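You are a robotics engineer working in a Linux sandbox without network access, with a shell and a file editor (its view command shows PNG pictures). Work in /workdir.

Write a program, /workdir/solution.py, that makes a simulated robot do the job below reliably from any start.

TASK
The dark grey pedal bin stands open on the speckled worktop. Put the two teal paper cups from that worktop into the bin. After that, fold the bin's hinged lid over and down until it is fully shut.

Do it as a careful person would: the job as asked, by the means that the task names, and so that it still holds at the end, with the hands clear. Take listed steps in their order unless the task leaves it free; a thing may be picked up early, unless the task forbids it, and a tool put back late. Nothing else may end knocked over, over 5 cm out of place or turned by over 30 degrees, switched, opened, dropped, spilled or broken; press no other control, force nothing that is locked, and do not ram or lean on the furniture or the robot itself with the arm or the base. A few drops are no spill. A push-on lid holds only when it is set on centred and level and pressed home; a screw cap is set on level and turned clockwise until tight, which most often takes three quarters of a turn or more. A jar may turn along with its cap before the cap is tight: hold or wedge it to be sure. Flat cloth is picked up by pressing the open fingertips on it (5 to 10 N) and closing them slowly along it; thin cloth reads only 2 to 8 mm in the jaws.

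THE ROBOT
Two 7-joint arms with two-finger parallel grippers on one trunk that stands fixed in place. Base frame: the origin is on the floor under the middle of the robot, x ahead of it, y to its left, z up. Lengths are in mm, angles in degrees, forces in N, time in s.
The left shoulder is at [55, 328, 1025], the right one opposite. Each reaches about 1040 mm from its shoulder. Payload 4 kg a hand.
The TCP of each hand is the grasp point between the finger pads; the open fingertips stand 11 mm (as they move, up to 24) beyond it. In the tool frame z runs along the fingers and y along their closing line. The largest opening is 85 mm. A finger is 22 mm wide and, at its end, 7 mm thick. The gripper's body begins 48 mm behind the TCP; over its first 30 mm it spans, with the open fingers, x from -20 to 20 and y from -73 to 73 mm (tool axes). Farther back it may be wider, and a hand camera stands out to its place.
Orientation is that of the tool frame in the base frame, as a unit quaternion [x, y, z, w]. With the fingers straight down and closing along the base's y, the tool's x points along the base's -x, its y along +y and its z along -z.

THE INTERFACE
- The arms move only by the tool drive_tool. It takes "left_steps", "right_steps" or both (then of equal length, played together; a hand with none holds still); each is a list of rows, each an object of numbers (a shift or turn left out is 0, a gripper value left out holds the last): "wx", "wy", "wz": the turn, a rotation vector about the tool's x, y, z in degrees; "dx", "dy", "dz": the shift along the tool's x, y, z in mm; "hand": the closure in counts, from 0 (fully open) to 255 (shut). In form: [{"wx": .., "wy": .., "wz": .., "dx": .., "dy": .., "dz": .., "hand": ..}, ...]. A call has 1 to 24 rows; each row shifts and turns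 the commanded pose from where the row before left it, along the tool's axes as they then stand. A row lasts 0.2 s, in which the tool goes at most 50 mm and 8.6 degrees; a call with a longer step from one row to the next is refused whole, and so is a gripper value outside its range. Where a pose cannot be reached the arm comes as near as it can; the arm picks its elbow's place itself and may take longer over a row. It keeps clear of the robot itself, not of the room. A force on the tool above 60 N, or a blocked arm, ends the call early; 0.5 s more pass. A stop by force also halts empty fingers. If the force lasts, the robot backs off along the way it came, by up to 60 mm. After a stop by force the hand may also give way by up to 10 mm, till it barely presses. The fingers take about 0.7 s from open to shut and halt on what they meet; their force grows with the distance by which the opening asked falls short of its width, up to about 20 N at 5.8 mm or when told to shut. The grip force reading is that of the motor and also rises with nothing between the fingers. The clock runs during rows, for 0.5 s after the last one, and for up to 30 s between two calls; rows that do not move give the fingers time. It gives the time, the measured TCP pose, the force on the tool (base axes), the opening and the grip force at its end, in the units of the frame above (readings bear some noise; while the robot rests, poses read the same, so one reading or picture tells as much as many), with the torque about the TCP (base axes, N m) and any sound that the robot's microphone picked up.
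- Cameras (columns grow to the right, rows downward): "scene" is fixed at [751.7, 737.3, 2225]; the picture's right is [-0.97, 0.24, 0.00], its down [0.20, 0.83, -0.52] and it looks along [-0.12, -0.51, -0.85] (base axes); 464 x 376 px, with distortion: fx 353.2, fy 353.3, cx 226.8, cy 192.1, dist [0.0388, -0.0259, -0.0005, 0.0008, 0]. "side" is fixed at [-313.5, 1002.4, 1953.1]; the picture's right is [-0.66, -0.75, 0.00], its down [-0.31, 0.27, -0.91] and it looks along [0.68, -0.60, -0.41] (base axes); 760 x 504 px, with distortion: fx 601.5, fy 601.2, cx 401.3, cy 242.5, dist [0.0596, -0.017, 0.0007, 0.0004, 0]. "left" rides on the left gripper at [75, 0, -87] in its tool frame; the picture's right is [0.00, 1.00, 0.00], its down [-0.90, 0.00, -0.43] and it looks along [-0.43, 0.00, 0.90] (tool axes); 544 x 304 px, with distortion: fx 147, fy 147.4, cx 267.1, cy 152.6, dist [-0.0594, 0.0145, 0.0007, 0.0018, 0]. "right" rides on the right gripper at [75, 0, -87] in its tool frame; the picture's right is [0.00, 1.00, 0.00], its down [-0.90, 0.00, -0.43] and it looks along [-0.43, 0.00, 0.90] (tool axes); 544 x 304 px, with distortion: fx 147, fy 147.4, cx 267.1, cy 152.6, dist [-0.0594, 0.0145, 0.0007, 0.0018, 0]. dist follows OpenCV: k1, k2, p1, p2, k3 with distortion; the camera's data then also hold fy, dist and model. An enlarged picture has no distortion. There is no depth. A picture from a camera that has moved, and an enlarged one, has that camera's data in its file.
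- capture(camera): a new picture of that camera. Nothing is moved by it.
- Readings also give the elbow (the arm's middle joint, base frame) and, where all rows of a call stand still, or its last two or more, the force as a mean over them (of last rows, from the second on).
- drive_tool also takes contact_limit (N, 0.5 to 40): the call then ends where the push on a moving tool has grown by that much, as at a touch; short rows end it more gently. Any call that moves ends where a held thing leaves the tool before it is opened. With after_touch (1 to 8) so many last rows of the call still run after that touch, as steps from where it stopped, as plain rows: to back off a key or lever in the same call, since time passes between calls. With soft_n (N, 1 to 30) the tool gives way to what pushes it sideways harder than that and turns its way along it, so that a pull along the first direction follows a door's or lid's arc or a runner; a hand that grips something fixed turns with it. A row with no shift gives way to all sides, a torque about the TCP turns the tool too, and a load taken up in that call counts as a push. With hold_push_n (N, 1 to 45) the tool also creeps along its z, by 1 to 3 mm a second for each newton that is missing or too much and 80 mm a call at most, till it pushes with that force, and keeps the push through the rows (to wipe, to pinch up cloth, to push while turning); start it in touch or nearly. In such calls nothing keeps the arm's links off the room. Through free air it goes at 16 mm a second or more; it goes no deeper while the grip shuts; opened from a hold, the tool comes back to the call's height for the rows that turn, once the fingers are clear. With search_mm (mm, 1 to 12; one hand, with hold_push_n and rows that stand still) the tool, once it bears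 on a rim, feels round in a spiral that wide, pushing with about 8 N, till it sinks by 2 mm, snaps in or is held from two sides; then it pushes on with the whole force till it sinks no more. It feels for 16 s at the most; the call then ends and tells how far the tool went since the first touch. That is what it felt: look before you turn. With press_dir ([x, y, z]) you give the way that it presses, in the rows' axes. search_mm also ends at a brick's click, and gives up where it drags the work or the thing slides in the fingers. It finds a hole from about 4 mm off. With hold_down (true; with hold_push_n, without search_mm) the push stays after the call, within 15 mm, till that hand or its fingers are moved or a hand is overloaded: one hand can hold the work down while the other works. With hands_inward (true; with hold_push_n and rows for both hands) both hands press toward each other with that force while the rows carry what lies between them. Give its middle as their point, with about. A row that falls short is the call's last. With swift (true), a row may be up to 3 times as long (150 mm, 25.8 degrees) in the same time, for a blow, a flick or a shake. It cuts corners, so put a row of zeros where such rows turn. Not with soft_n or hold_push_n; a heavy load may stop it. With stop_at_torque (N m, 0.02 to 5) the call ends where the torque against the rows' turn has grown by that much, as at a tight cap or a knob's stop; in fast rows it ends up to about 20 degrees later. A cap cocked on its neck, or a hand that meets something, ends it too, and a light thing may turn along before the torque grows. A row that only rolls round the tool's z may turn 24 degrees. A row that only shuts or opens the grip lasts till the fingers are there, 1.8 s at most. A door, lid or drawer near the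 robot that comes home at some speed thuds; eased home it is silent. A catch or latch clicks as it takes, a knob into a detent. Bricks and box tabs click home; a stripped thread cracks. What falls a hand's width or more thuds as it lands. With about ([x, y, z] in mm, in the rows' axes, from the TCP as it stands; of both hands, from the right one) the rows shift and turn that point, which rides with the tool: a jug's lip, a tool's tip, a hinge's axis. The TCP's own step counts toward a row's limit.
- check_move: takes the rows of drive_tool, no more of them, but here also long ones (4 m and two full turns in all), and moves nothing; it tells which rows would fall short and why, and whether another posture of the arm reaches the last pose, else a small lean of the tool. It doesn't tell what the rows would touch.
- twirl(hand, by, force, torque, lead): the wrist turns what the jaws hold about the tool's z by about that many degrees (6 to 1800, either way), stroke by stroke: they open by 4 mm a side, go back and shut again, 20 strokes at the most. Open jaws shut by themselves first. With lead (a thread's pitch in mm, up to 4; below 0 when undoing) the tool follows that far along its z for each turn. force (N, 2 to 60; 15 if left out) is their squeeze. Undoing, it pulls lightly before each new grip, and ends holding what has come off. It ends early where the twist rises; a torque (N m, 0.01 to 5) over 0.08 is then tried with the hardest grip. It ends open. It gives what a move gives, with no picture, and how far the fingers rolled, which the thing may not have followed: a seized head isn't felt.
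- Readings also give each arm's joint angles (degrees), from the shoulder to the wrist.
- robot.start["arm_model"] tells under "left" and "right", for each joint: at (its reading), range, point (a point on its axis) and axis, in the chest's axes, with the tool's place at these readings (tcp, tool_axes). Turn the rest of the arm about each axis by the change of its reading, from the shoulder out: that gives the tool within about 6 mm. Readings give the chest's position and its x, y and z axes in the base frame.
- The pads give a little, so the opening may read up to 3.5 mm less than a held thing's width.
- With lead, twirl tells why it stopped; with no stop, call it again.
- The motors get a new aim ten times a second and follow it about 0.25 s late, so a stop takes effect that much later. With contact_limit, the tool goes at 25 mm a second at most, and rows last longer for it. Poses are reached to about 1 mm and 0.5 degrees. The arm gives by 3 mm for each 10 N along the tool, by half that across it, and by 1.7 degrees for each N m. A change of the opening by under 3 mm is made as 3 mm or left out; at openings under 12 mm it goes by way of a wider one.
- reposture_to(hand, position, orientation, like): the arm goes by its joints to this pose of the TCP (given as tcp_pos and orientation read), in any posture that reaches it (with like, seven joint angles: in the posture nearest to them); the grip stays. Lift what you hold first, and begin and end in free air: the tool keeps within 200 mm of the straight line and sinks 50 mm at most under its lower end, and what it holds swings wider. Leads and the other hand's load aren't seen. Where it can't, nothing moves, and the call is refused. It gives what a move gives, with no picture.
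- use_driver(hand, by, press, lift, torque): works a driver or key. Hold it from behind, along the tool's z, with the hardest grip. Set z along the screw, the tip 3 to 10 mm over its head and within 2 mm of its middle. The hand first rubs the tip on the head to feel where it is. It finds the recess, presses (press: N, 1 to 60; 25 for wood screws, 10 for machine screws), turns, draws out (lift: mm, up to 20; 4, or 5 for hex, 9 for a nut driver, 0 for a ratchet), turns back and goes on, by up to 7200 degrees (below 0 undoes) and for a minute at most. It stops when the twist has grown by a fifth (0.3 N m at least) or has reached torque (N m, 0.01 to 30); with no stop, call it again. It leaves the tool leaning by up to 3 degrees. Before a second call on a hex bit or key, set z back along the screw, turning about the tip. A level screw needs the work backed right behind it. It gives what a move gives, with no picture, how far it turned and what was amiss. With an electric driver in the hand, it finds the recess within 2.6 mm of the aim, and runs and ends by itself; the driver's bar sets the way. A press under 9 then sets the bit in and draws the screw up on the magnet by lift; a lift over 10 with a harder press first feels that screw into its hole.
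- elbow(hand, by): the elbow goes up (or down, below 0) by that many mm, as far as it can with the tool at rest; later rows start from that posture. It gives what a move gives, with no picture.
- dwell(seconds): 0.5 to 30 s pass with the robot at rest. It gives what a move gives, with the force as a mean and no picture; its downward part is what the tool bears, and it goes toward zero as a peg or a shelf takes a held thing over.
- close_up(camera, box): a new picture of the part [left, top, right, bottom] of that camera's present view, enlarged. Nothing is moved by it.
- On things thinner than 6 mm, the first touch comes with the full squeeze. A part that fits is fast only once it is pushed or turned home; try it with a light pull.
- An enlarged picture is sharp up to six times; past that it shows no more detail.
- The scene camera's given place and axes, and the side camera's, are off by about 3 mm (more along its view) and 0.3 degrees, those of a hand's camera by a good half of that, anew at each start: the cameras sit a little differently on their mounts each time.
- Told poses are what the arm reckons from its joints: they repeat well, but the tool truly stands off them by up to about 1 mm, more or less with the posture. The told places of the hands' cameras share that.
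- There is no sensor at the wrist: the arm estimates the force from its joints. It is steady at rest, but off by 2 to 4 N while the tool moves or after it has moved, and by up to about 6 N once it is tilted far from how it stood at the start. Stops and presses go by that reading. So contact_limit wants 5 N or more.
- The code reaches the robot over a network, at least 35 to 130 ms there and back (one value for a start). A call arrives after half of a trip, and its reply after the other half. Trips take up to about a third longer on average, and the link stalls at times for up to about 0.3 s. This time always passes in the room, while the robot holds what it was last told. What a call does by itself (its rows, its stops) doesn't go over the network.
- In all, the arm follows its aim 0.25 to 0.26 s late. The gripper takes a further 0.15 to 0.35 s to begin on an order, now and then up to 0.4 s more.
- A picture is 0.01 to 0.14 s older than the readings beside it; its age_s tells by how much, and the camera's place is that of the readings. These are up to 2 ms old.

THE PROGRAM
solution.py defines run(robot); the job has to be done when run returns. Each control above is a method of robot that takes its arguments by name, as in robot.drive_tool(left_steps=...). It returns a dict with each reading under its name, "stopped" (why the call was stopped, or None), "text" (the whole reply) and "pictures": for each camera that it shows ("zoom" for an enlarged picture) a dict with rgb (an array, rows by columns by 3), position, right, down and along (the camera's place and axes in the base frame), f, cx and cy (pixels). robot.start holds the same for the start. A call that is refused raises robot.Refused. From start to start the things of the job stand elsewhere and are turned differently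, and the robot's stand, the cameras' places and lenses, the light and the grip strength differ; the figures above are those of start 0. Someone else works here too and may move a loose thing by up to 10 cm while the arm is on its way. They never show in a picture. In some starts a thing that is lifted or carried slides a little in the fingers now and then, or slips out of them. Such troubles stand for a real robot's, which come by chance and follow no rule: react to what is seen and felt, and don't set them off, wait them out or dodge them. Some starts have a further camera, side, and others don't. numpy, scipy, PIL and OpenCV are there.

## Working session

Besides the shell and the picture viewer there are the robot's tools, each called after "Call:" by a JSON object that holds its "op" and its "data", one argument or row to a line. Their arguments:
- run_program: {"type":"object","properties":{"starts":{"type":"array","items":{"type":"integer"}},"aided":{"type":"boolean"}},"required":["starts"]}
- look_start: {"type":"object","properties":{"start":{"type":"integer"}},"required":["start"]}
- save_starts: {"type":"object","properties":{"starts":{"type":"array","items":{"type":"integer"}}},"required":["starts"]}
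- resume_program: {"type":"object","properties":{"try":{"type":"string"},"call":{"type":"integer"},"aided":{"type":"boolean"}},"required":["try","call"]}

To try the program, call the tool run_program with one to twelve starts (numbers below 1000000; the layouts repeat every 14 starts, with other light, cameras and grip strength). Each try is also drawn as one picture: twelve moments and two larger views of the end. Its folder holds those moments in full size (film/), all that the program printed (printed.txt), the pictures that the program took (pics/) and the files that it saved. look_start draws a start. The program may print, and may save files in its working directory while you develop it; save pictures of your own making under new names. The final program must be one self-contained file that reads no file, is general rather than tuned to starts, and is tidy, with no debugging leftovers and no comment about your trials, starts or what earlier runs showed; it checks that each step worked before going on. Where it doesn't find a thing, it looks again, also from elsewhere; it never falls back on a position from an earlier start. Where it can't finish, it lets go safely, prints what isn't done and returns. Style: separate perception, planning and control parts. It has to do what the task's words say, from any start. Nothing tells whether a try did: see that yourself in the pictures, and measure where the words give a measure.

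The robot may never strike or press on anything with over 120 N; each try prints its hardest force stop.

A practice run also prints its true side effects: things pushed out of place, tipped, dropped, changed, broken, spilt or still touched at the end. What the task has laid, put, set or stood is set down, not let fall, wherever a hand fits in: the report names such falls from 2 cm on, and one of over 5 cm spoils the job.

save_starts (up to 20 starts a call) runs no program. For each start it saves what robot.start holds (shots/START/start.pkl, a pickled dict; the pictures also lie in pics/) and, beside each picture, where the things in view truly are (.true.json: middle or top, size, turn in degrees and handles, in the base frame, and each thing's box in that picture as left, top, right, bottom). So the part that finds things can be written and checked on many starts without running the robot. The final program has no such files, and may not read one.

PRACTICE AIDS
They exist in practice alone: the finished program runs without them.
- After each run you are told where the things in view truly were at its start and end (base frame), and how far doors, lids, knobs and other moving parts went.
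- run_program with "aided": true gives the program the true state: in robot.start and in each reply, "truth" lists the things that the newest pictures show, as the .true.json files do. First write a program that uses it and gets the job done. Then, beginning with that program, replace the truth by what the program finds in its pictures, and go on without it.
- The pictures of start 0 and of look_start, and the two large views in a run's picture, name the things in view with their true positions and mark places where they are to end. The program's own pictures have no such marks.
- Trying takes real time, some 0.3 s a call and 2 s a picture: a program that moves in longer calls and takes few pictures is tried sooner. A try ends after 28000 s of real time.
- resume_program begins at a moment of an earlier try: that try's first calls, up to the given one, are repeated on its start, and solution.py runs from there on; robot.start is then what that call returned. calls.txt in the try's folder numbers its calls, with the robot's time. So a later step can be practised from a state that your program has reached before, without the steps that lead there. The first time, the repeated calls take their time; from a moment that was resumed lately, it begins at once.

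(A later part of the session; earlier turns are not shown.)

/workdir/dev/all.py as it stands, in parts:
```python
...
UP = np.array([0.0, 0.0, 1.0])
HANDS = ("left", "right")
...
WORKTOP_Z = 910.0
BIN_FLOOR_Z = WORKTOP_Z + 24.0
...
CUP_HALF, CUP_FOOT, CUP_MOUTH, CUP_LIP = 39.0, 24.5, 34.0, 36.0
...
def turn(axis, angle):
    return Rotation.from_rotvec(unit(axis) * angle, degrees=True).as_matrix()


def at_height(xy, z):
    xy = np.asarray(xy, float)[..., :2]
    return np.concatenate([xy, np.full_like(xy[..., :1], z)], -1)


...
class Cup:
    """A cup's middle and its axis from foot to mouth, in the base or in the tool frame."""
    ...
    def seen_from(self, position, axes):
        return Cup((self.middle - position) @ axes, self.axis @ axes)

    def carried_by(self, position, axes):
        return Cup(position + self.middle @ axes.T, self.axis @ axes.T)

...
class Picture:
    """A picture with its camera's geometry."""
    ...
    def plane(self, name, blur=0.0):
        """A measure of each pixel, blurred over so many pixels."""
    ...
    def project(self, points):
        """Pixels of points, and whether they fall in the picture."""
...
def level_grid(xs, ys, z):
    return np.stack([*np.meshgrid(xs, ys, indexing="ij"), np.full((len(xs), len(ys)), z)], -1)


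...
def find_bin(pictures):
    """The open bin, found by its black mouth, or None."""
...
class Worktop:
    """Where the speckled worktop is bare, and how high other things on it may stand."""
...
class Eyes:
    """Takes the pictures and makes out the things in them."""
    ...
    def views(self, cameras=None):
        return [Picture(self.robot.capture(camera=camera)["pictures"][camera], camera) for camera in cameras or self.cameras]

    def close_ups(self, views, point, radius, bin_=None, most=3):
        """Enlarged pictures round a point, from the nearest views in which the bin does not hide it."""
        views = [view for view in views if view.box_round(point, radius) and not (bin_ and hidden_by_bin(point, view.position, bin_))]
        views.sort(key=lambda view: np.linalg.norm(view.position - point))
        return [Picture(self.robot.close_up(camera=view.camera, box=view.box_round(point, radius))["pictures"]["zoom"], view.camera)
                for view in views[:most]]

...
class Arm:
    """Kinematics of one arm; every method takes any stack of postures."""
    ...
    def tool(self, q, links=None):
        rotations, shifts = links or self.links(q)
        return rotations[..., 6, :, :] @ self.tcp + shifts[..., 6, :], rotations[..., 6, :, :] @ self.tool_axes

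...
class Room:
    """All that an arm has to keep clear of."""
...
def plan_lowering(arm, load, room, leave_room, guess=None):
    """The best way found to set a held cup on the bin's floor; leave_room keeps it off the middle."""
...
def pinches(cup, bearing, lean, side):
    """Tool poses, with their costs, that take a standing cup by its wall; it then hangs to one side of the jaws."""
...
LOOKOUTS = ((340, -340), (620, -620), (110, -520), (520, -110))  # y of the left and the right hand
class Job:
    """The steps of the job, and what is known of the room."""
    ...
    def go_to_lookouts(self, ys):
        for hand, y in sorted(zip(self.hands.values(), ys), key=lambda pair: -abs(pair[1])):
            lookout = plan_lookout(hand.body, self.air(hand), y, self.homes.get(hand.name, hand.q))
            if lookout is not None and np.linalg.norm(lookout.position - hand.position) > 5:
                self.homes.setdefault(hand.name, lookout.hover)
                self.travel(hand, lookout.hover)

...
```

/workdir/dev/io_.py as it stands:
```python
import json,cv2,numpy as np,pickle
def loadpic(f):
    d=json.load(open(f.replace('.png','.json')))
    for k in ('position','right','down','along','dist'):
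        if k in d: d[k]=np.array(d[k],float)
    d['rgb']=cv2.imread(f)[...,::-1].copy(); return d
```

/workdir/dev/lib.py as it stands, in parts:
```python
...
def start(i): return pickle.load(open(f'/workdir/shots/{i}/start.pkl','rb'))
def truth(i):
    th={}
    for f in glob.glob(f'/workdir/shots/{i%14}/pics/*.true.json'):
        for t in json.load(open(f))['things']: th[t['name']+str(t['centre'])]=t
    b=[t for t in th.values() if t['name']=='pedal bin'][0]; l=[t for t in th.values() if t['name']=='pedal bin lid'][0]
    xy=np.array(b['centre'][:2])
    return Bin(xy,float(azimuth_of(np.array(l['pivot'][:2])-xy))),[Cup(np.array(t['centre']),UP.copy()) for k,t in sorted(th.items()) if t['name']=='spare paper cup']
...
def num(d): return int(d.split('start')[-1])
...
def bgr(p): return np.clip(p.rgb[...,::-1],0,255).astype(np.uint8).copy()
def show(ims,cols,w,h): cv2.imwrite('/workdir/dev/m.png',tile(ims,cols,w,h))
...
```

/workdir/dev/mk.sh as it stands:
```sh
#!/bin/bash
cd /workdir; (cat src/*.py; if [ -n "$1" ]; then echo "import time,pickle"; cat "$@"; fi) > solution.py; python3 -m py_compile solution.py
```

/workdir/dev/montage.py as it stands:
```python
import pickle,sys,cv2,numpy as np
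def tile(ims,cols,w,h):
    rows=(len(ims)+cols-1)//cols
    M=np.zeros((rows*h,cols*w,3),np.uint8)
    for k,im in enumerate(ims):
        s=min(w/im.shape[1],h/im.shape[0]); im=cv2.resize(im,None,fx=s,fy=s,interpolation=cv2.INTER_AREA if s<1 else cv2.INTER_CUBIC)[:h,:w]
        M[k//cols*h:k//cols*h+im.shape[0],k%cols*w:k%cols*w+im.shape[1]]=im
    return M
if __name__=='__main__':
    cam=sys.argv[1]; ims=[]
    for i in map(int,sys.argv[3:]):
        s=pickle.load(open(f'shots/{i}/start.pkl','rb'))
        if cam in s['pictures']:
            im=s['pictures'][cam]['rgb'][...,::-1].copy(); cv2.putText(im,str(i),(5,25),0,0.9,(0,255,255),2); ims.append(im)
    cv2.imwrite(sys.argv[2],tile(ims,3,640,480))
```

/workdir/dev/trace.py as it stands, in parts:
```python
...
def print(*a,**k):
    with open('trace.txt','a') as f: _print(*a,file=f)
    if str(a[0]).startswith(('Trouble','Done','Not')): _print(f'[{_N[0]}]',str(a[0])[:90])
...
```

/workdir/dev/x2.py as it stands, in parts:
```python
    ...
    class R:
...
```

```bash
cd /workdir/dev; cat > t_low.py <<'E'
from lib import *
for i in map(int,sys.argv[1:]):
    s=start(i); b,cups=truth(i)
    for h in HANDS:
        arm=Arm(s,h); D=np.linalg.norm(b.xy-arm.shoulder[:2])
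        if D>790: continue
        for g in (5,30,45):
          out=f'{i} {h[0]} D{D:.0f} g{g}'
          for side in (-1,1):
            c0=Cup(np.zeros(3),UP); p,R,_=next(pinches(c0,0,g,side)); load=c0.seen_from(p,R)
            room=Room(b); out+=' ||'
            for first in (True,False):
                t=time.time(); L=plan_lowering(arm,load,room,first)
                p,A=arm.tool(L.path[-1]); c=load.carried_by(p,A)
                out+=f' c{L.cost:4.0f} clr{L.clearance:3.0f} f{L.fall:3.0f} t{L.tilt:3.0f} {"G" if L.good else "p" if L.possible else "X"}|'
                room=Room(b,[Cup(at_height(c.middle,BIN_FLOOR_Z+CUP_HALF),UP)])
          print(out,f'{time.time()-t:.1f}s',flush=True)
E
(python3 t_low.py 0 1 2 3 4 5 6 > /tmp/a.txt &  python3 t_low.py 7 8 9 10 11 12 13 > /tmp/b.txt; wait); cat /tmp/a.txt /tmp/b.txt
```

```text
0 l D671 g5 || c  23 clr 17 f  2 t  7 G| c  36 clr 14 f  5 t 11 G| || c  27 clr 16 f  3 t  5 G| c  64 clr 12 f  4 t 17 G| 1.5s
0 l D671 g30 || c  69 clr 19 f  3 t 20 p| c  61 clr 12 f  6 t 13 G| || c  28 clr 14 f  3 t 13 G| c  93 clr 13 f  3 t 21 p| 1.0s
0 l D671 g45 || c  93 clr 12 f  5 t 23 p| c 142 clr 13 f  5 t 27 p| || c 120 clr 13 f  4 t 25 p| c 142 clr 13 f  5 t 28 p| 1.1s
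0 r D761 g5 || c6709 clr-22 f 17 t 29 X| c10250 clr-22 f  9 t 10 X| || c6650 clr-22 f 17 t 29 X| c13793 clr-41 f  6 t 14 X| 0.8s
0 r D761 g30 || c8727 clr-25 f  9 t 18 X| c9645 clr-23 f 25 t 28 X| || c9270 clr-24 f 22 t 29 X| c15376 clr-30 f 16 t 36 X| 0.8s
0 r D761 g45 || c11544 clr-24 f 25 t 17 X| c14935 clr-23 f  9 t 29 X| || c11436 clr-24 f 26 t 16 X| c19800 clr-25 f 16 t 21 X| 0.8s
1 l D726 g5 || c 117 clr 11 f  8 t  4 p| c 603 clr  2 f 12 t 17 X| || c  86 clr 13 f  5 t 19 p| c  80 clr 12 f  7 t 15 G| 1.6s
1 l D726 g30 || c 259 clr  5 f  6 t 17 p| c 338 clr  5 f  9 t 13 p| || c 541 clr  1 f  8 t 20 X| c1049 clr -2 f 16 t 10 X| 1.1s
1 l D726 g45 || c 327 clr  5 f  7 t 27 p| c1085 clr -2 f  3 t 38 X| || c 662 clr  1 f 10 t 30 X| c 350 clr  6 f  7 t 30 p| 1.2s
1 r D640 g5 || c  18 clr 17 f  3 t  5 G| c  71 clr 14 f  4 t 19 p| || c  28 clr 15 f  3 t 11 G| c  42 clr 14 f  2 t 11 G| 1.5s
1 r D640 g30 || c  41 clr 15 f  3 t 13 G| c 118 clr 12 f  2 t 22 p| || c  38 clr 16 f  3 t 14 G| c  65 clr 14 f  2 t 20 p| 1.1s
1 r D640 g45 || c  81 clr 14 f  4 t 22 p| c 149 clr 10 f  3 t 24 p| || c 110 clr 14 f  4 t 25 p| c 125 clr 14 f  5 t 26 p| 1.3s
2 l D735 g5 || c  39 clr 14 f  4 t  7 G| c4790 clr-27 f  8 t 23 X| || c 835 clr -1 f 12 t  8 X| c1177 clr -4 f  6 t 22 X| 1.2s
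2 l D735 g30 || c 323 clr  4 f  6 t 18 p| c6811 clr-24 f 10 t 32 X| || c6024 clr-24 f 14 t 31 X| c5743 clr-22 f  9 t 23 X| 1.1s
2 l D735 g45 || c7643 clr-23 f 23 t 20 X| c8111 clr-23 f  6 t 38 X| || c7182 clr-22 f  8 t 36 X| c5069 clr-23 f 13 t 36 X| 1.0s
2 r D609 g5 || c  16 clr 22 f  2 t 10 G| c  18 clr 17 f  3 t 10 G| || c  19 clr 19 f  2 t  6 G| c  53 clr 13 f  5 t  9 G| 0.8s
2 r D609 g30 || c  30 clr 16 f  3 t 12 G| c  96 clr 14 f  2 t 23 p| || c  27 clr 15 f  3 t 11 G| c 117 clr 13 f  2 t 23 p| 1.3s
2 r D609 g45 || c  88 clr 15 f  3 t 23 p| c  94 clr 14 f  4 t 23 p| || c  85 clr 14 f  3 t 23 p| c 135 clr 13 f  4 t 28 p| 1.0s
3 l D732 g5 || c3784 clr-21 f  7 t 16 X| c5265 clr-21 f 16 t 27 X| || c4332 clr-23 f 13 t 29 X| c5454 clr-24 f 10 t  5 X| 0.9s
3 l D732 g30 || c 101 clr 13 f  6 t 18 G| c7431 clr-23 f 23 t 31 X| || c7979 clr-26 f  9 t 19 X| c5986 clr-23 f 18 t 30 X| 1.2s
3 l D732 g45 || c7546 clr-24 f 13 t 37 X| c7569 clr-23 f  3 t 34 X| || c9535 clr-22 f  9 t 31 X| c10902 clr-28 f 20 t 24 X| 1.0s
3 r D607 g5 || c  19 clr 22 f  2 t 11 G| c  23 clr 15 f  3 t 11 G| || c  13 clr 22 f  2 t  7 G| c  57 clr 13 f  5 t 10 G| 0.8s
3 r D607 g30 || c  32 clr 15 f  3 t 12 G| c  85 clr 14 f  2 t 22 p| || c  26 clr 15 f  3 t 12 G| c 124 clr 12 f  2 t 24 p| 0.8s
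3 r D607 g45 || c  96 clr 15 f  3 t 24 p| c 103 clr 14 f  4 t 24 p| || c  86 clr 14 f  3 t 23 p| c 113 clr 12 f  4 t 24 p| 1.2s
4 l D786 g5 || c21812 clr-23 f 28 t 36 X| c21847 clr-41 f  2 t 10 X| || c20771 clr-23 f  2 t  9 X| c20738 clr-35 f  2 t 24 X| 1.0s
4 l D786 g30 || c18034 clr-35 f  2 t 35 X| c18912 clr-40 f  2 t 36 X| || c19517 clr-35 f  2 t 11 X| c20421 clr-39 f  2 t 18 X| 1.1s
4 l D786 g45 || c20913 clr-35 f  0 t 10 X| c21535 clr-38 f  3 t  7 X| || c20744 clr-40 f  3 t 13 X| c20221 clr-37 f  2 t 18 X| 0.9s
4 r D522 g5 || c  25 clr 21 f  2 t  9 G| c  19 clr 15 f  2 t  9 G| || c   9 clr 17 f  3 t  8 G| c  46 clr 19 f  2 t 13 G| 1.2s
4 r D522 g30 || c  13 clr 18 f  3 t 12 G| c 105 clr 12 f  2 t 22 p| || c  30 clr 15 f  2 t 11 G| c 114 clr 13 f  2 t 24 p| 1.1s
4 r D522 g45 || c  73 clr 14 f  4 t 21 p| c 106 clr 14 f  3 t 23 p| || c  99 clr 14 f  3 t 24 p| c  92 clr 14 f  3 t 24 p| 1.1s
5 r D658 g5 || c  18 clr 18 f  3 t  5 G| c  76 clr 12 f  6 t 15 G| || c  19 clr 18 f  2 t  7 G| c  29 clr 14 f  4 t  9 G| 1.1s
5 r D658 g30 || c  40 clr 15 f  3 t 15 G| c 113 clr 13 f  2 t 22 p| || c  45 clr 18 f  3 t 19 p| c  38 clr 14 f  4 t 11 G| 1.0s
5 r D658 g45 || c  80 clr 14 f  4 t 22 p| c 122 clr 13 f  4 t 26 p| || c  88 clr 12 f  5 t 23 p| c 126 clr 13 f  4 t 25 p| 1.4s
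6 r D611 g5 || c  40 clr 13 f  4 t  8 G| c  67 clr 12 f  4 t 17 G| || c  13 clr 15 f  3 t  7 G| c  62 clr 14 f  4 t 20 p| 1.3s
6 r D611 g30 || c  44 clr 14 f  4 t 17 G| c  96 clr 14 f  3 t 21 p| || c  36 clr 14 f  4 t 14 G| c 121 clr 12 f  3 t 22 p| 1.3s
6 r D611 g45 || c 150 clr 14 f  3 t 31 p| c 109 clr 12 f  4 t 23 p| || c  82 clr 13 f  5 t 23 p| c 140 clr 11 f  3 t 24 p| 1.1s
7 l D781 g5 || c20665 clr-39 f  2 t  9 X| c21355 clr-41 f  2 t  8 X| || c20472 clr-39 f  2 t 10 X| c20113 clr-37 f  2 t 21 X| 0.8s
7 l D781 g30 || c17920 clr-41 f  0 t 23 X| c14614 clr-42 f  2 t  7 X| || c21155 clr-25 f  2 t 13 X| c21177 clr-25 f  2 t 15 X| 1.2s
7 l D781 g45 || c21688 clr-35 f  2 t 12 X| c22074 clr-38 f  2 t 17 X| || c20217 clr-37 f  1 t 12 X| c20077 clr-37 f 10 t 12 X| 1.0s
7 r D605 g5 || c  20 clr 21 f  2 t 11 G| c  17 clr 15 f  3 t 10 G| || c  22 clr 19 f  2 t  6 G| c  53 clr 14 f  4 t  9 G| 1.1s
7 r D605 g30 || c  30 clr 16 f  3 t 12 G| c  91 clr 14 f  2 t 23 p| || c  30 clr 16 f  3 t 12 G| c 131 clr 12 f  2 t 25 p| 1.1s
7 r D605 g45 || c  83 clr 14 f  4 t 22 p| c  93 clr 14 f  3 t 23 p| || c  87 clr 14 f  3 t 23 p| c 134 clr 14 f  4 t 29 p| 1.1s
8 r D619 g5 || c  13 clr 18 f  2 t  9 G| c  61 clr 16 f  2 t 20 p| || c  25 clr 15 f  2 t  6 G| c  39 clr 15 f  2 t 14 G| 1.2s
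8 r D619 g30 || c  15 clr 16 f  3 t 12 G| c 169 clr 11 f  2 t 25 p| || c  30 clr 17 f  3 t 14 G| c  93 clr 14 f  2 t 22 p| 1.2s
8 r D619 g45 || c  83 clr 14 f  4 t 22 p| c 130 clr 13 f  4 t 27 p| || c  92 clr 15 f  3 t 23 p| c  98 clr 14 f  4 t 24 p| 0.9s
9 l D656 g5 || c  20 clr 19 f  2 t  7 G| c  39 clr 14 f  3 t 15 G| || c  24 clr 19 f  2 t  8 G| c  59 clr 13 f  2 t 16 G| 0.9s
9 l D656 g30 || c  47 clr 16 f  2 t 18 p| c  48 clr 13 f  4 t 13 G| || c  28 clr 15 f  3 t 15 G| c 113 clr 11 f  5 t 16 G| 0.9s
9 l D656 g45 || c  99 clr 12 f  5 t 23 p| c 135 clr 13 f  4 t 26 p| || c  93 clr 14 f  5 t 24 p| c 135 clr 13 f  4 t 26 p| 0.9s
9 r D775 g5 || c19359 clr-40 f 20 t 31 X| c20684 clr-34 f  2 t 14 X| || c19570 clr-38 f  2 t 10 X| c19379 clr-38 f  2 t 15 X| 1.0s
9 r D775 g30 || c20858 clr-29 f  2 t 18 X| c20115 clr-37 f  3 t 13 X| || c16376 clr-23 f 26 t 27 X| c20057 clr-23 f 19 t 32 X| 0.9s
9 r D775 g45 || c16715 clr-24 f 28 t 14 X| c20261 clr-33 f  2 t 22 X| || c19175 clr-25 f 29 t 13 X| c19732 clr-39 f  2 t 10 X| 1.3s
10 r D642 g5 || c  13 clr 19 f  2 t  5 G| c  60 clr 15 f  2 t 19 p| || c  24 clr 17 f  2 t 11 G| c  40 clr 14 f  2 t 11 G| 1.1s
10 r D642 g30 || c  35 clr 15 f  3 t 12 G| c  98 clr 13 f  2 t 22 p| || c  33 clr 15 f  3 t 12 G| c  69 clr 14 f  2 t 20 p| 0.8s
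10 r D642 g45 || c  98 clr 14 f  4 t 24 p| c 138 clr 13 f  4 t 28 p| || c 100 clr 14 f  4 t 24 p| c 104 clr 13 f  4 t 25 p| 1.1s
11 l D762 g5 || c8163 clr-22 f 17 t 28 X| c15886 clr-43 f  6 t 12 X| || c6207 clr-22 f 17 t 30 X| c22177 clr-29 f 14 t 12 X| 0.7s
11 l D762 g30 || c10760 clr-22 f 22 t 29 X| c18103 clr-41 f  5 t 16 X| || c15587 clr-25 f 14 t 35 X| c19611 clr-25 f 14 t 32 X| 0.9s
11 l D762 g45 || c12608 clr-24 f 26 t 16 X| c20750 clr-29 f 15 t 25 X| || c19821 clr-24 f 17 t 26 X| c18114 clr-25 f 12 t 26 X| 0.9s
11 r D653 g5 || c  30 clr 19 f  2 t 11 G| c  32 clr 14 f  4 t 12 G| || c  12 clr 19 f  2 t  9 G| c  69 clr 13 f  4 t 20 p| 0.8s
11 r D653 g30 || c  19 clr 15 f  3 t 12 G| c  84 clr 14 f  3 t 21 p| || c  24 clr 15 f  3 t 12 G| c 105 clr 13 f  2 t 22 p| 0.8s
11 r D653 g45 || c 108 clr 14 f  4 t 24 p| c 115 clr 14 f  4 t 25 p| || c 101 clr 14 f  4 t 23 p| c 113 clr 14 f  4 t 26 p| 1.0s
12 r D549 g5 || c  12 clr 18 f  2 t  7 G| c  35 clr 15 f  2 t 12 G| || c  13 clr 16 f  3 t  7 G| c  38 clr 19 f  2 t 12 G| 1.4s
12 r D549 g30 || c  19 clr 17 f  3 t 11 G| c 113 clr 12 f  3 t 18 p| || c  30 clr 15 f  2 t 11 G| c 115 clr 13 f  2 t 25 p| 1.1s
12 r D549 g45 || c  89 clr 14 f  3 t 23 p| c 109 clr 13 f  3 t 24 p| || c  98 clr 14 f  3 t 24 p| c  92 clr 14 f  3 t 23 p| 1.2s
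13 r D595 g5 || c  39 clr 21 f  2 t  4 G| c  57 clr 13 f  2 t 14 G| || c  32 clr 19 f  2 t  8 G| c  58 clr 13 f  3 t 16 G| 1.2s
13 r D595 g30 || c  45 clr 14 f  4 t 17 G| c  79 clr 12 f  4 t 14 G| || c  86 clr 16 f  3 t 18 G| c  32 clr 15 f  3 t 11 G| 0.7s
13 r D595 g45 || c 126 clr 13 f  6 t 27 p| c 191 clr 10 f  7 t 25 p| || c 101 clr 13 f  5 t 23 p| c 157 clr 14 f  6 t 28 p| 0.8s
```

```bash
cd /workdir/dev; cat > t_w.py <<'E'
from lib import *
def survey_pics(run):
    fs=sorted(glob.glob(f'/workdir/runs/{run}/pics/*.png'))
    out=[]
    for f in fs:
        n=int(os.path.basename(f)[:3])
        if n==0: continue
        k=f.split('_')[-1][:-4]
        out.append((n,k,f))
    return out
if __name__=='__main__':
    run=sys.argv[1]
    L=survey_pics(run)[:13]; print([(n,k) for n,k,_ in L])
    ps=[Picture(loadpic(f),k) for n,k,f in L]
    b,cups=truth(num(run))
    ims=[]
    for p in ps[:2]+ps[4:]:
        im=bgr(p); m=p.plane('speckle')>0.5
        im[m]=(im[m]*0.7+np.array([0,70,0])).astype(np.uint8); ims.append(im)
    w=Worktop(ps[4:],b,cups)
    top=np.zeros((*w.bare.shape,3),np.uint8); top[w.insets>0]=(90,90,90); top[w.bare]=(0,200,0); top[w.distances[...,3]==0]=(0,0,255)
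    ims.append(cv2.resize(top[::-1,::-1],None,fx=3,fy=3,interpolation=cv2.INTER_NEAREST))
    show(ims,3,544,304)
E
python3 t_w.py 023_start1
```

```text
[(19, 'left'), (20, 'right'), (21, 'scene'), (22, 'side'), (23, 'zoom'), (24, 'zoom'), (25, 'zoom'), (26, 'zoom'), (27, 'zoom'), (28, 'zoom'), (29, 'zoom'), (31, 'zoom'), (32, 'zoom')]
```

View /workdir/dev/m.png

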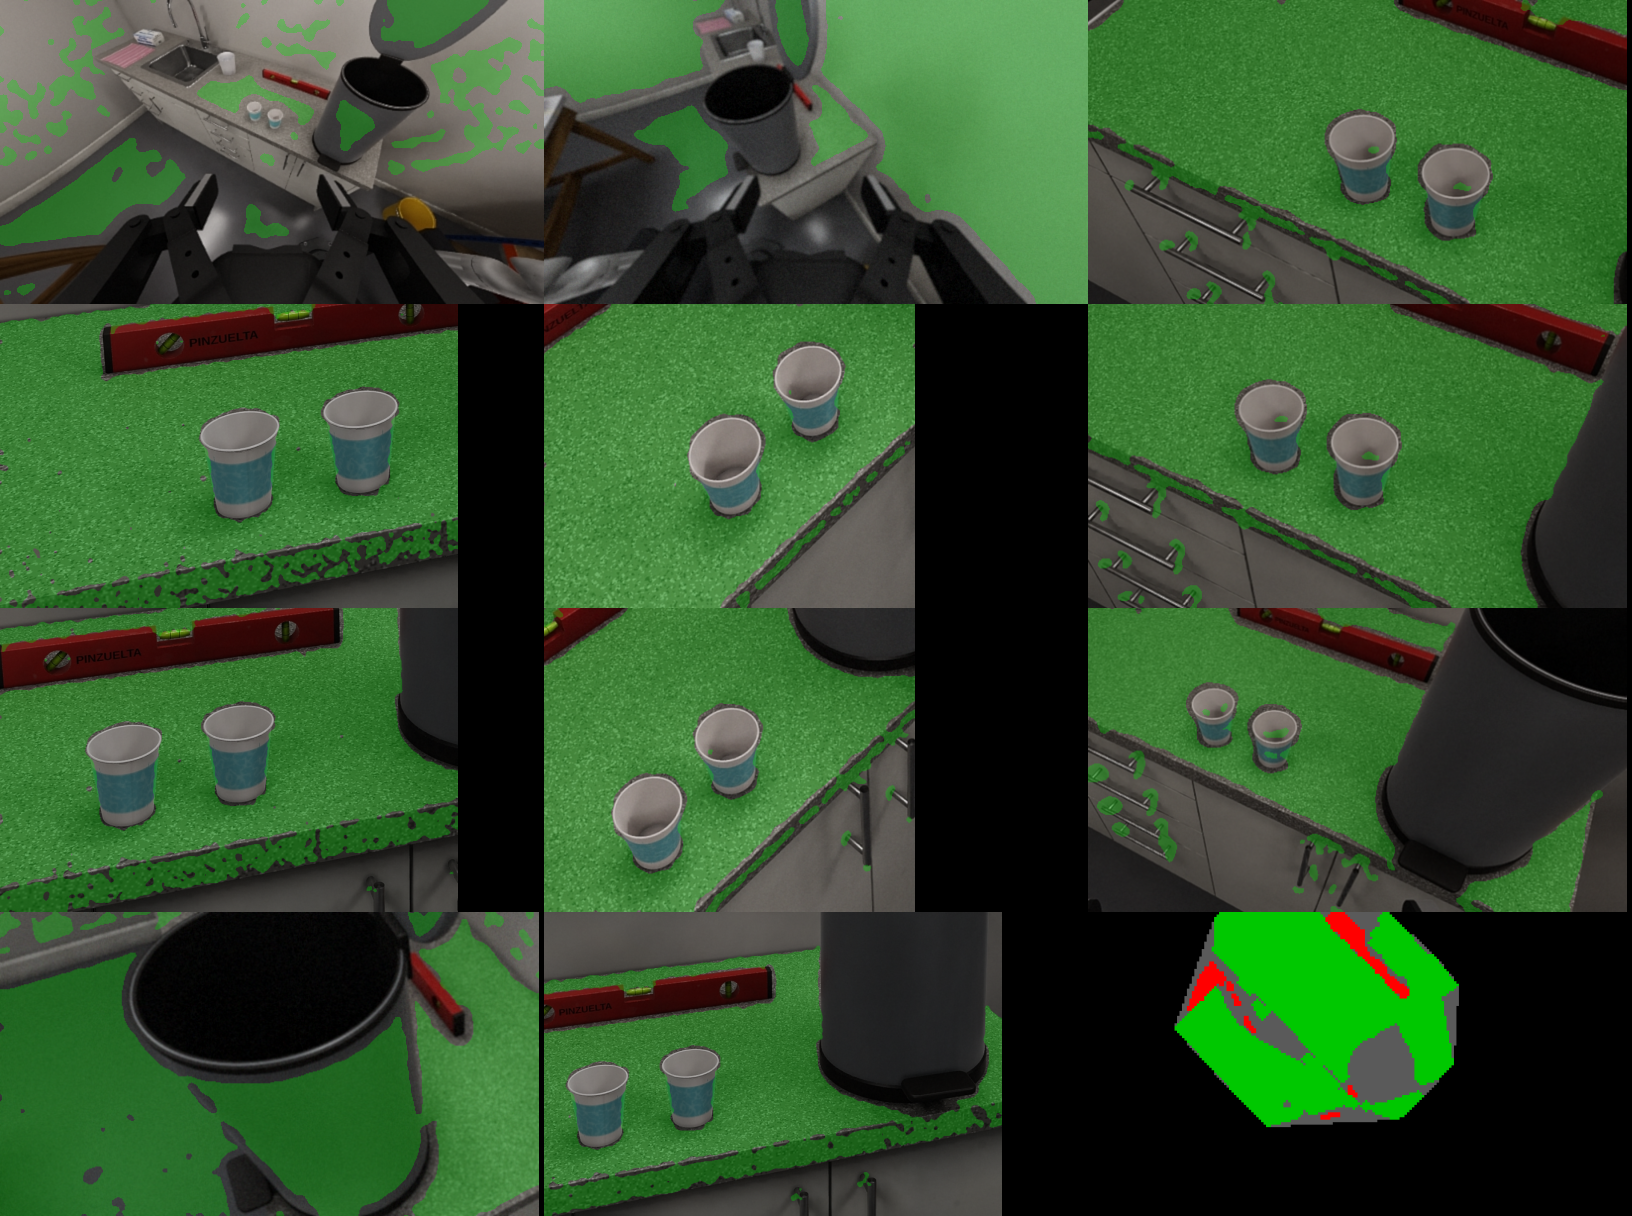

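```bash
cd /workdir/dev; cat > t_w2.py <<'E'
from t_w import *
def level_frame(i):
    for f in glob.glob(f'/workdir/shots/{i%14}/pics/*.true.json')+glob.glob(f'/workdir/shots/{i%14+14}/pics/*.true.json')+glob.glob(f'/workdir/shots/{i%14+28}/pics/*.true.json'):
        for t in json.load(open(f))['things']:
            if t['name']=='spirit level': return np.array(t['centre'][:2]),t['yaw']
if __name__=='__main__':
    for i in range(14):
        b,c=truth(i); o,yaw=level_frame(i); R=turn(UP,-(yaw+90))[:2,:2]
        print(i,o,yaw,'bin',R@(b.xy-o),'cups',[R@(k.middle[:2]-o) for k in c])
    ims=[]
    for run in ('023_start1','023_start0','023_start3','023_start4'):
        o,yaw=level_frame(num(run)); R=turn(UP,yaw+90)
        G=level_grid(np.arange(250,-650,-2.),np.arange(1000,-700,-2.),WORKTOP_Z)@R.T+[*o,0]
        for n,k,f in survey_pics(run)[:4]:
            if k not in('scene','side'): continue
            p=Picture(loadpic(f),k); u,ins=p.project(G)
            im=cv2.remap(bgr(p),u[...,0].astype(np.float32),u[...,1].astype(np.float32),cv2.INTER_LINEAR); im=(255*(im/255)**.7).astype(np.uint8)
            for x in range(200,-650,-100): cv2.line(im,(0,(250-x)//2),(12,(250-x)//2),(0,0,255)); cv2.putText(im,str(x),(14,(250-x)//2+4),0,.4,(0,0,255))
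            for y in range(900,-700,-100): cv2.line(im,((1000-y)//2,0),((1000-y)//2,12),(0,0,255)); cv2.putText(im,str(y),((1000-y)//2-12,24),0,.4,(0,0,255))
            ims.append(im)
    show(ims[:6],2,850,450)
E
python3 t_w2.py
```

```text
Traceback (most recent call last):
  File "/workdir/dev/t_w2.py", line 8, in <module>
    b,c=truth(i); o,yaw=level_frame(i); R=turn(UP,-(yaw+90))[:2,:2]
                  ^^^^^
TypeError: cannot unpack non-iterable NoneType object
```

View /workdir/dev/m.png

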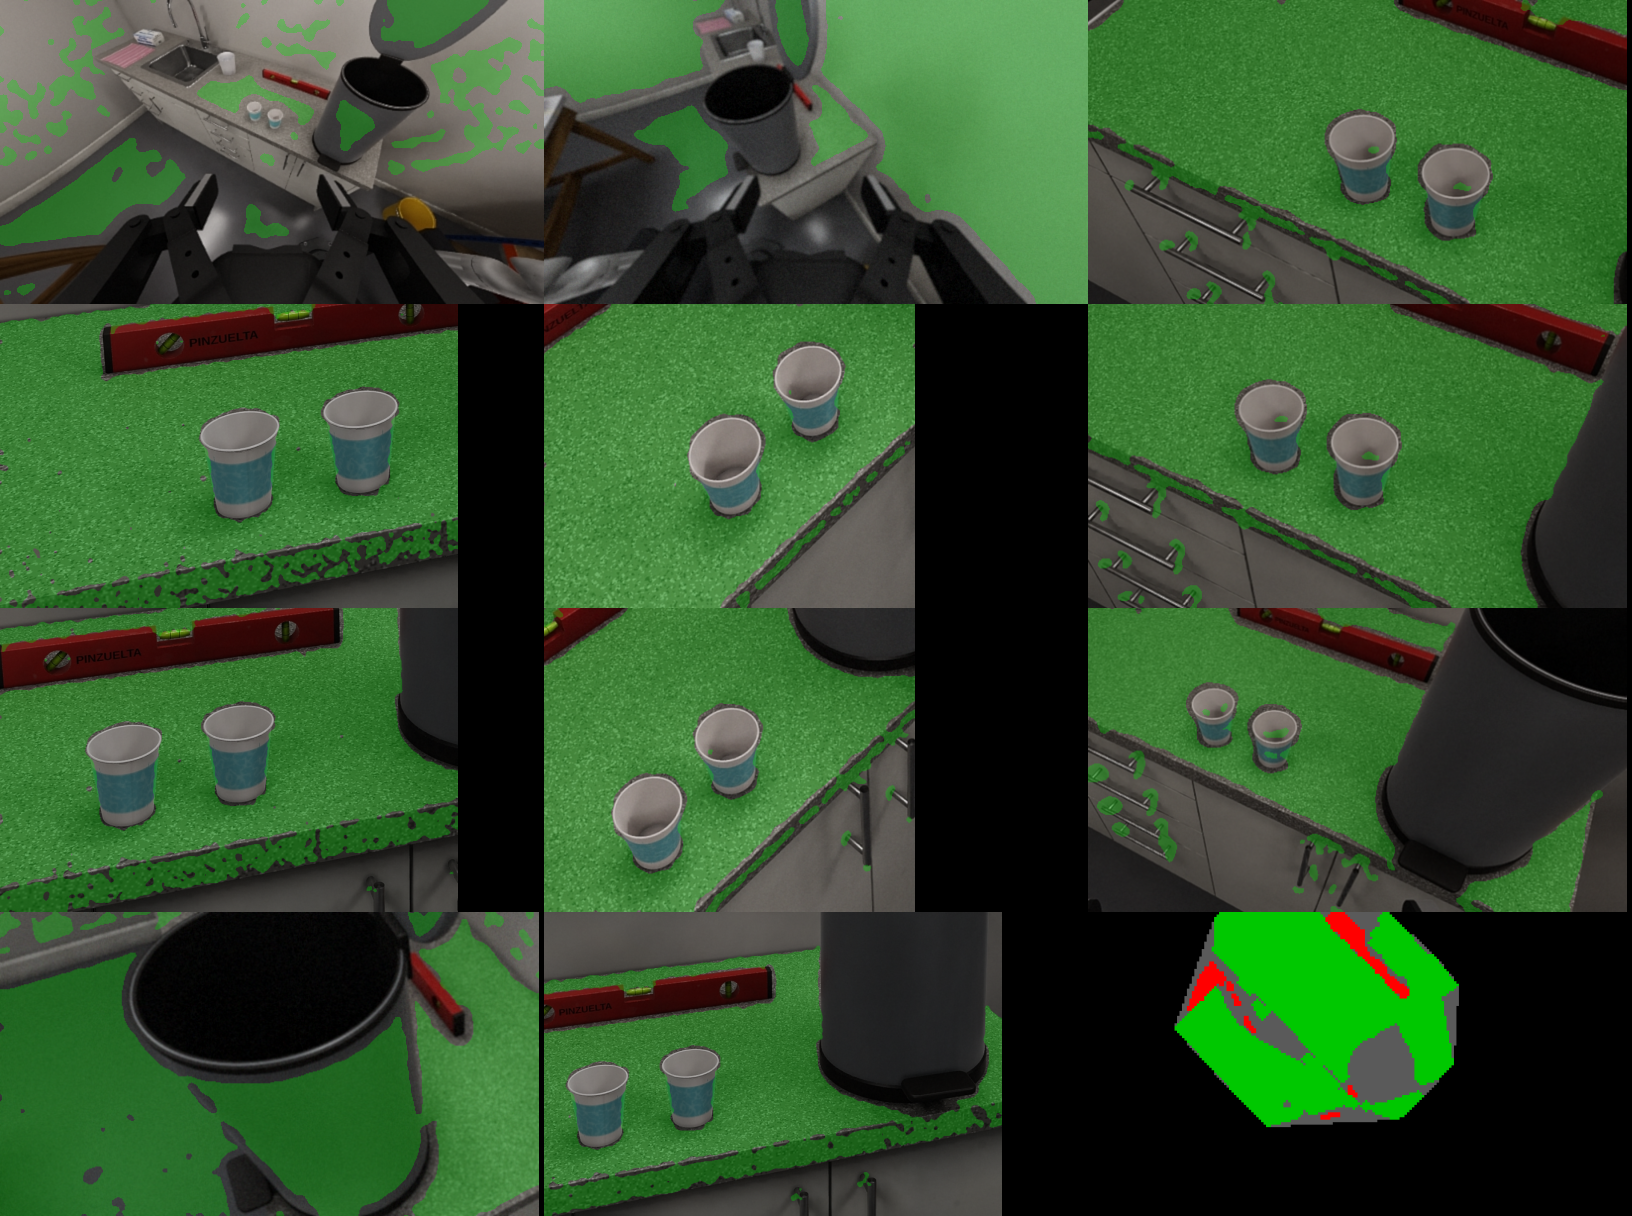

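```bash
cd /workdir; cat > dev/x1.py <<'E'
def run(robot):
    job=Job(robot); job.go_to_lookouts(LOOKOUTS[0])
    rec=[]
    class R:
        start=robot.start
        def capture(s,**k): r=robot.capture(**k); rec.append(('view',k['camera'],r['pictures'][k['camera']])); return r
        def close_up(s,**k): r=robot.close_up(**k); rec.append(('zoom',k['camera'],r['pictures']['zoom'])); return r
    eyes=Eyes(R()); views=eyes.views(); b=find_bin(views)
    cups,_=eyes.cups(views,b)
    mid=(b.xy+np.mean([c.middle[:2] for c in cups],0))/2
    n=len(rec); eyes.close_ups(views,at_height(mid,WORKTOP_Z),260,most=4)
    rec[n:]=[('wide',*r[1:]) for r in rec[n:]]
    pickle.dump(dict(rec=rec,bin=(b.xy,b.hinge),cups=[(c.middle,c.axis) for c in cups]),open('survey.pkl','wb'))
    print(list(robot.start['pictures']),b.xy.round(),[c.middle.round() for c in cups])
E
dev/mk.sh dev/x1.py
```

```text
(no output)
```

Call:
{"op": "run_program", "data": {
  "starts": [28,29,30,31,32,33,34],
  "aided": true
}}

```text
start 28: the program ran to its end; ended at 31 s after 28 calls; force stops 0; side effects: none; picture: runs/034_start28/film.png
truly, at the start (base frame, mm): spare paper cup middle [593.0, 364.0, 949.0], turned 87.0 degrees; pedal bin middle [685.0, 99.0, 1082.0], turned -19.0 degrees; spare paper cup middle [831.0, 493.0, 949.0], turned 9.0 degrees; pedal bin lid middle [734.0, 239.0, 1384.0], turned to 94.0 degrees (shut 0.0, open 94.0); pedal middle [636.0, -43.0, 949.0], turned to -0.0 degrees (shut 0.0, open 6.0)
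truly, at the end (base frame, mm): spare paper cup middle [593.0, 364.0, 949.0], turned 87.0 degrees; pedal bin middle [685.0, 99.0, 1082.0], turned -19.0 degrees; spare paper cup middle [831.0, 493.0, 949.0], turned 9.0 degrees; pedal bin lid middle [734.0, 239.0, 1384.0], turned to 94.0 degrees (shut 0.0, open 94.0)
truly, parts that move: pedal bin lid turns from 0 (shut) to 94 (open) degrees: 94 at the start, 94 to 94 on the way, 94 at the end; pedal turns from 0 (shut) to 6 (open) degrees: -0 at the start, -0 to -0 on the way, -0 at the end
['scene', 'right', 'left', 'side'] [685.  99.] [array([831., 494., 949.]), array([593., 365., 949.])]

start 29: the program ran to its end; ended at 34 s after 28 calls; force stops 0; side effects: none; picture: runs/034_start29/film.png
truly, at the start (base frame, mm): spare paper cup middle [925.0, 264.0, 949.0], turned -137.0 degrees; pedal bin middle [659.0, -89.0, 1082.0], turned -138.0 degrees; spare paper cup middle [846.0, 177.0, 949.0], turned -5.0 degrees; pedal bin lid middle [759.0, -198.0, 1384.0], turned to 94.0 degrees (shut 0.0, open 94.0); pedal middle [558.0, 22.0, 949.0], turned to -0.0 degrees (shut 0.0, open 6.0)
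truly, at the end (base frame, mm): spare paper cup middle [925.0, 264.0, 949.0], turned -137.0 degrees; pedal bin middle [659.0, -89.0, 1082.0], turned -138.0 degrees; spare paper cup middle [846.0, 177.0, 949.0], turned -5.0 degrees; pedal bin lid middle [759.0, -198.0, 1384.0], turned to 94.0 degrees (shut 0.0, open 94.0)
truly, parts that move: pedal bin lid turns from 0 (shut) to 94 (open) degrees: 94 at the start, 94 to 94 on the way, 94 at the end; pedal turns from 0 (shut) to 6 (open) degrees: -0 at the start, -0 to -0 on the way, -0 at the end
['scene', 'right', 'left', 'side'] [660. -87.] [array([848., 180., 949.]), array([927., 267., 949.])]

start 30: the program ran to its end; ended at 32 s after 28 calls; force stops 0; side effects: none; picture: runs/034_start30/film.png
truly, at the start (base frame, mm): spare paper cup middle [599.0, 459.0, 949.0], turned 108.0 degrees; pedal bin middle [630.0, -126.0, 1082.0], turned 0.0 degrees; spare paper cup middle [945.0, 206.0, 949.0], turned -52.0 degrees; pedal bin lid middle [631.0, 22.0, 1384.0], turned to 94.0 degrees (shut 0.0, open 94.0); pedal middle [629.0, -276.0, 949.0], turned to -0.0 degrees (shut 0.0, open 6.0)
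truly, at the end (base frame, mm): spare paper cup middle [599.0, 459.0, 949.0], turned 108.0 degrees; pedal bin middle [630.0, -126.0, 1082.0], turned 0.0 degrees; spare paper cup middle [945.0, 206.0, 949.0], turned -52.0 degrees; pedal bin lid middle [631.0, 22.0, 1384.0], turned to 94.0 degrees (shut 0.0, open 94.0)
truly, parts that move: pedal bin lid turns from 0 (shut) to 94 (open) degrees: 94 at the start, 94 to 94 on the way, 94 at the end; pedal turns from 0 (shut) to 6 (open) degrees: -0 at the start, -0 to -0 on the way, -0 at the end
['scene', 'right', 'left', 'side'] [ 628. -120.] [array([942., 208., 949.]), array([597., 460., 949.])]

start 31: the program ran to its end; ended at 32 s after 27 calls; force stops 0; side effects: none; picture: runs/034_start31/film.png
truly, at the start (base frame, mm): spare paper cup middle [685.0, 165.0, 949.0], turned -28.0 degrees; pedal bin middle [638.0, -127.0, 1082.0], turned 0.0 degrees; spare paper cup middle [871.0, 369.0, 949.0], turned 90.0 degrees; pedal bin lid middle [637.0, 21.0, 1384.0], turned to 94.0 degrees (shut 0.0, open 94.0); pedal middle [639.0, -277.0, 949.0], turned to -0.0 degrees (shut 0.0, open 6.0)
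truly, at the end (base frame, mm): spare paper cup middle [685.0, 165.0, 949.0], turned -28.0 degrees; pedal bin middle [638.0, -127.0, 1082.0], turned 0.0 degrees; spare paper cup middle [871.0, 369.0, 949.0], turned 90.0 degrees; pedal bin lid middle [637.0, 21.0, 1384.0], turned to 94.0 degrees (shut 0.0, open 94.0)
truly, parts that move: pedal bin lid turns from 0 (shut) to 94 (open) degrees: 94 at the start, 94 to 94 on the way, 94 at the end; pedal turns from 0 (shut) to 6 (open) degrees: -0 at the start, -0 to -0 on the way, -0 at the end
['scene', 'right', 'left', 'side'] [ 642. -127.] [array([875., 373., 949.]), array([688., 167., 949.])]

start 32: the program ran to its end; ended at 33 s after 28 calls; force stops 0; side effects: none; picture: runs/034_start32/film.png
truly, at the start (base frame, mm): spare paper cup middle [921.0, -83.0, 949.0], turned 142.0 degrees; pedal bin middle [583.0, -263.0, 1082.0], turned -50.0 degrees; spare paper cup middle [867.0, 64.0, 949.0], turned -146.0 degrees; pedal bin lid middle [696.0, -168.0, 1384.0], turned to 94.0 degrees (shut 0.0, open 94.0); pedal middle [468.0, -360.0, 949.0], turned to -0.0 degrees (shut 0.0, open 6.0)
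truly, at the end (base frame, mm): spare paper cup middle [921.0, -83.0, 949.0], turned 142.0 degrees; pedal bin middle [583.0, -263.0, 1082.0], turned -50.0 degrees; spare paper cup middle [867.0, 64.0, 949.0], turned -146.0 degrees; pedal bin lid middle [696.0, -168.0, 1384.0], turned to 94.0 degrees (shut 0.0, open 94.0)
truly, parts that move: pedal bin lid turns from 0 (shut) to 94 (open) degrees: 94 at the start, 94 to 94 on the way, 94 at the end; pedal turns from 0 (shut) to 6 (open) degrees: -0 at the start, -0 to -0 on the way, -0 at the end
['scene', 'right', 'left', 'side'] [ 582. -264.] [array([871.,  63., 949.]), array([926., -84., 949.]), array([ 341., 1141.,  940.])]

start 33: the program ran to its end; ended at 32 s after 29 calls; force stops 0; side effects: none; picture: runs/034_start33/film.png
truly, at the start (base frame, mm): spare paper cup middle [744.0, 175.0, 949.0], turned -72.0 degrees; pedal bin middle [703.0, -215.0, 1082.0], turned -172.0 degrees; spare paper cup middle [848.0, -11.0, 949.0], turned 44.0 degrees; pedal bin lid middle [724.0, -361.0, 1384.0], turned to 94.0 degrees (shut 0.0, open 94.0); pedal middle [682.0, -66.0, 949.0], turned to -0.0 degrees (shut 0.0, open 6.0)
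truly, at the end (base frame, mm): spare paper cup middle [744.0, 175.0, 949.0], turned -72.0 degrees; pedal bin middle [703.0, -215.0, 1082.0], turned -172.0 degrees; spare paper cup middle [848.0, -11.0, 949.0], turned 44.0 degrees; pedal bin lid middle [724.0, -361.0, 1384.0], turned to 94.0 degrees (shut 0.0, open 94.0)
truly, parts that move: pedal bin lid turns from 0 (shut) to 94 (open) degrees: 94 at the start, 94 to 94 on the way, 94 at the end; pedal turns from 0 (shut) to 6 (open) degrees: -0 at the start, -0 to -0 on the way, -0 at the end
['scene', 'right', 'left', 'side'] [ 702. -215.] [array([744., 176., 949.]), array([847., -10., 949.])]

start 34: the program ran to its end; ended at 37 s after 31 calls; force stops 0; side effects: none; picture: runs/034_start34/film.png
truly, at the start (base frame, mm): spare paper cup middle [711.0, -107.0, 949.0], turned -144.0 degrees; pedal bin middle [624.0, -573.0, 1082.0], turned -38.0 degrees; spare paper cup middle [760.0, -286.0, 949.0], turned 79.0 degrees; pedal bin lid middle [715.0, -456.0, 1384.0], turned to 94.0 degrees (shut 0.0, open 94.0); pedal middle [531.0, -691.0, 949.0], turned to -0.0 degrees (shut 0.0, open 6.0)
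truly, at the end (base frame, mm): spare paper cup middle [711.0, -107.0, 949.0], turned -144.0 degrees; pedal bin middle [624.0, -573.0, 1082.0], turned -38.0 degrees; spare paper cup middle [760.0, -286.0, 949.0], turned 79.0 degrees; pedal bin lid middle [715.0, -456.0, 1384.0], turned to 94.0 degrees (shut 0.0, open 94.0)
truly, parts that move: pedal bin lid turns from 0 (shut) to 94 (open) degrees: 94 at the start, 94 to 94 on the way, 94 at the end; pedal turns from 0 (shut) to 6 (open) degrees: -0 at the start, -0 to -0 on the way, -0 at the end
['scene', 'right', 'left', 'side'] [ 625. -572.] [array([ 712., -107.,  949.]), array([ 762., -286.,  949.])]
```

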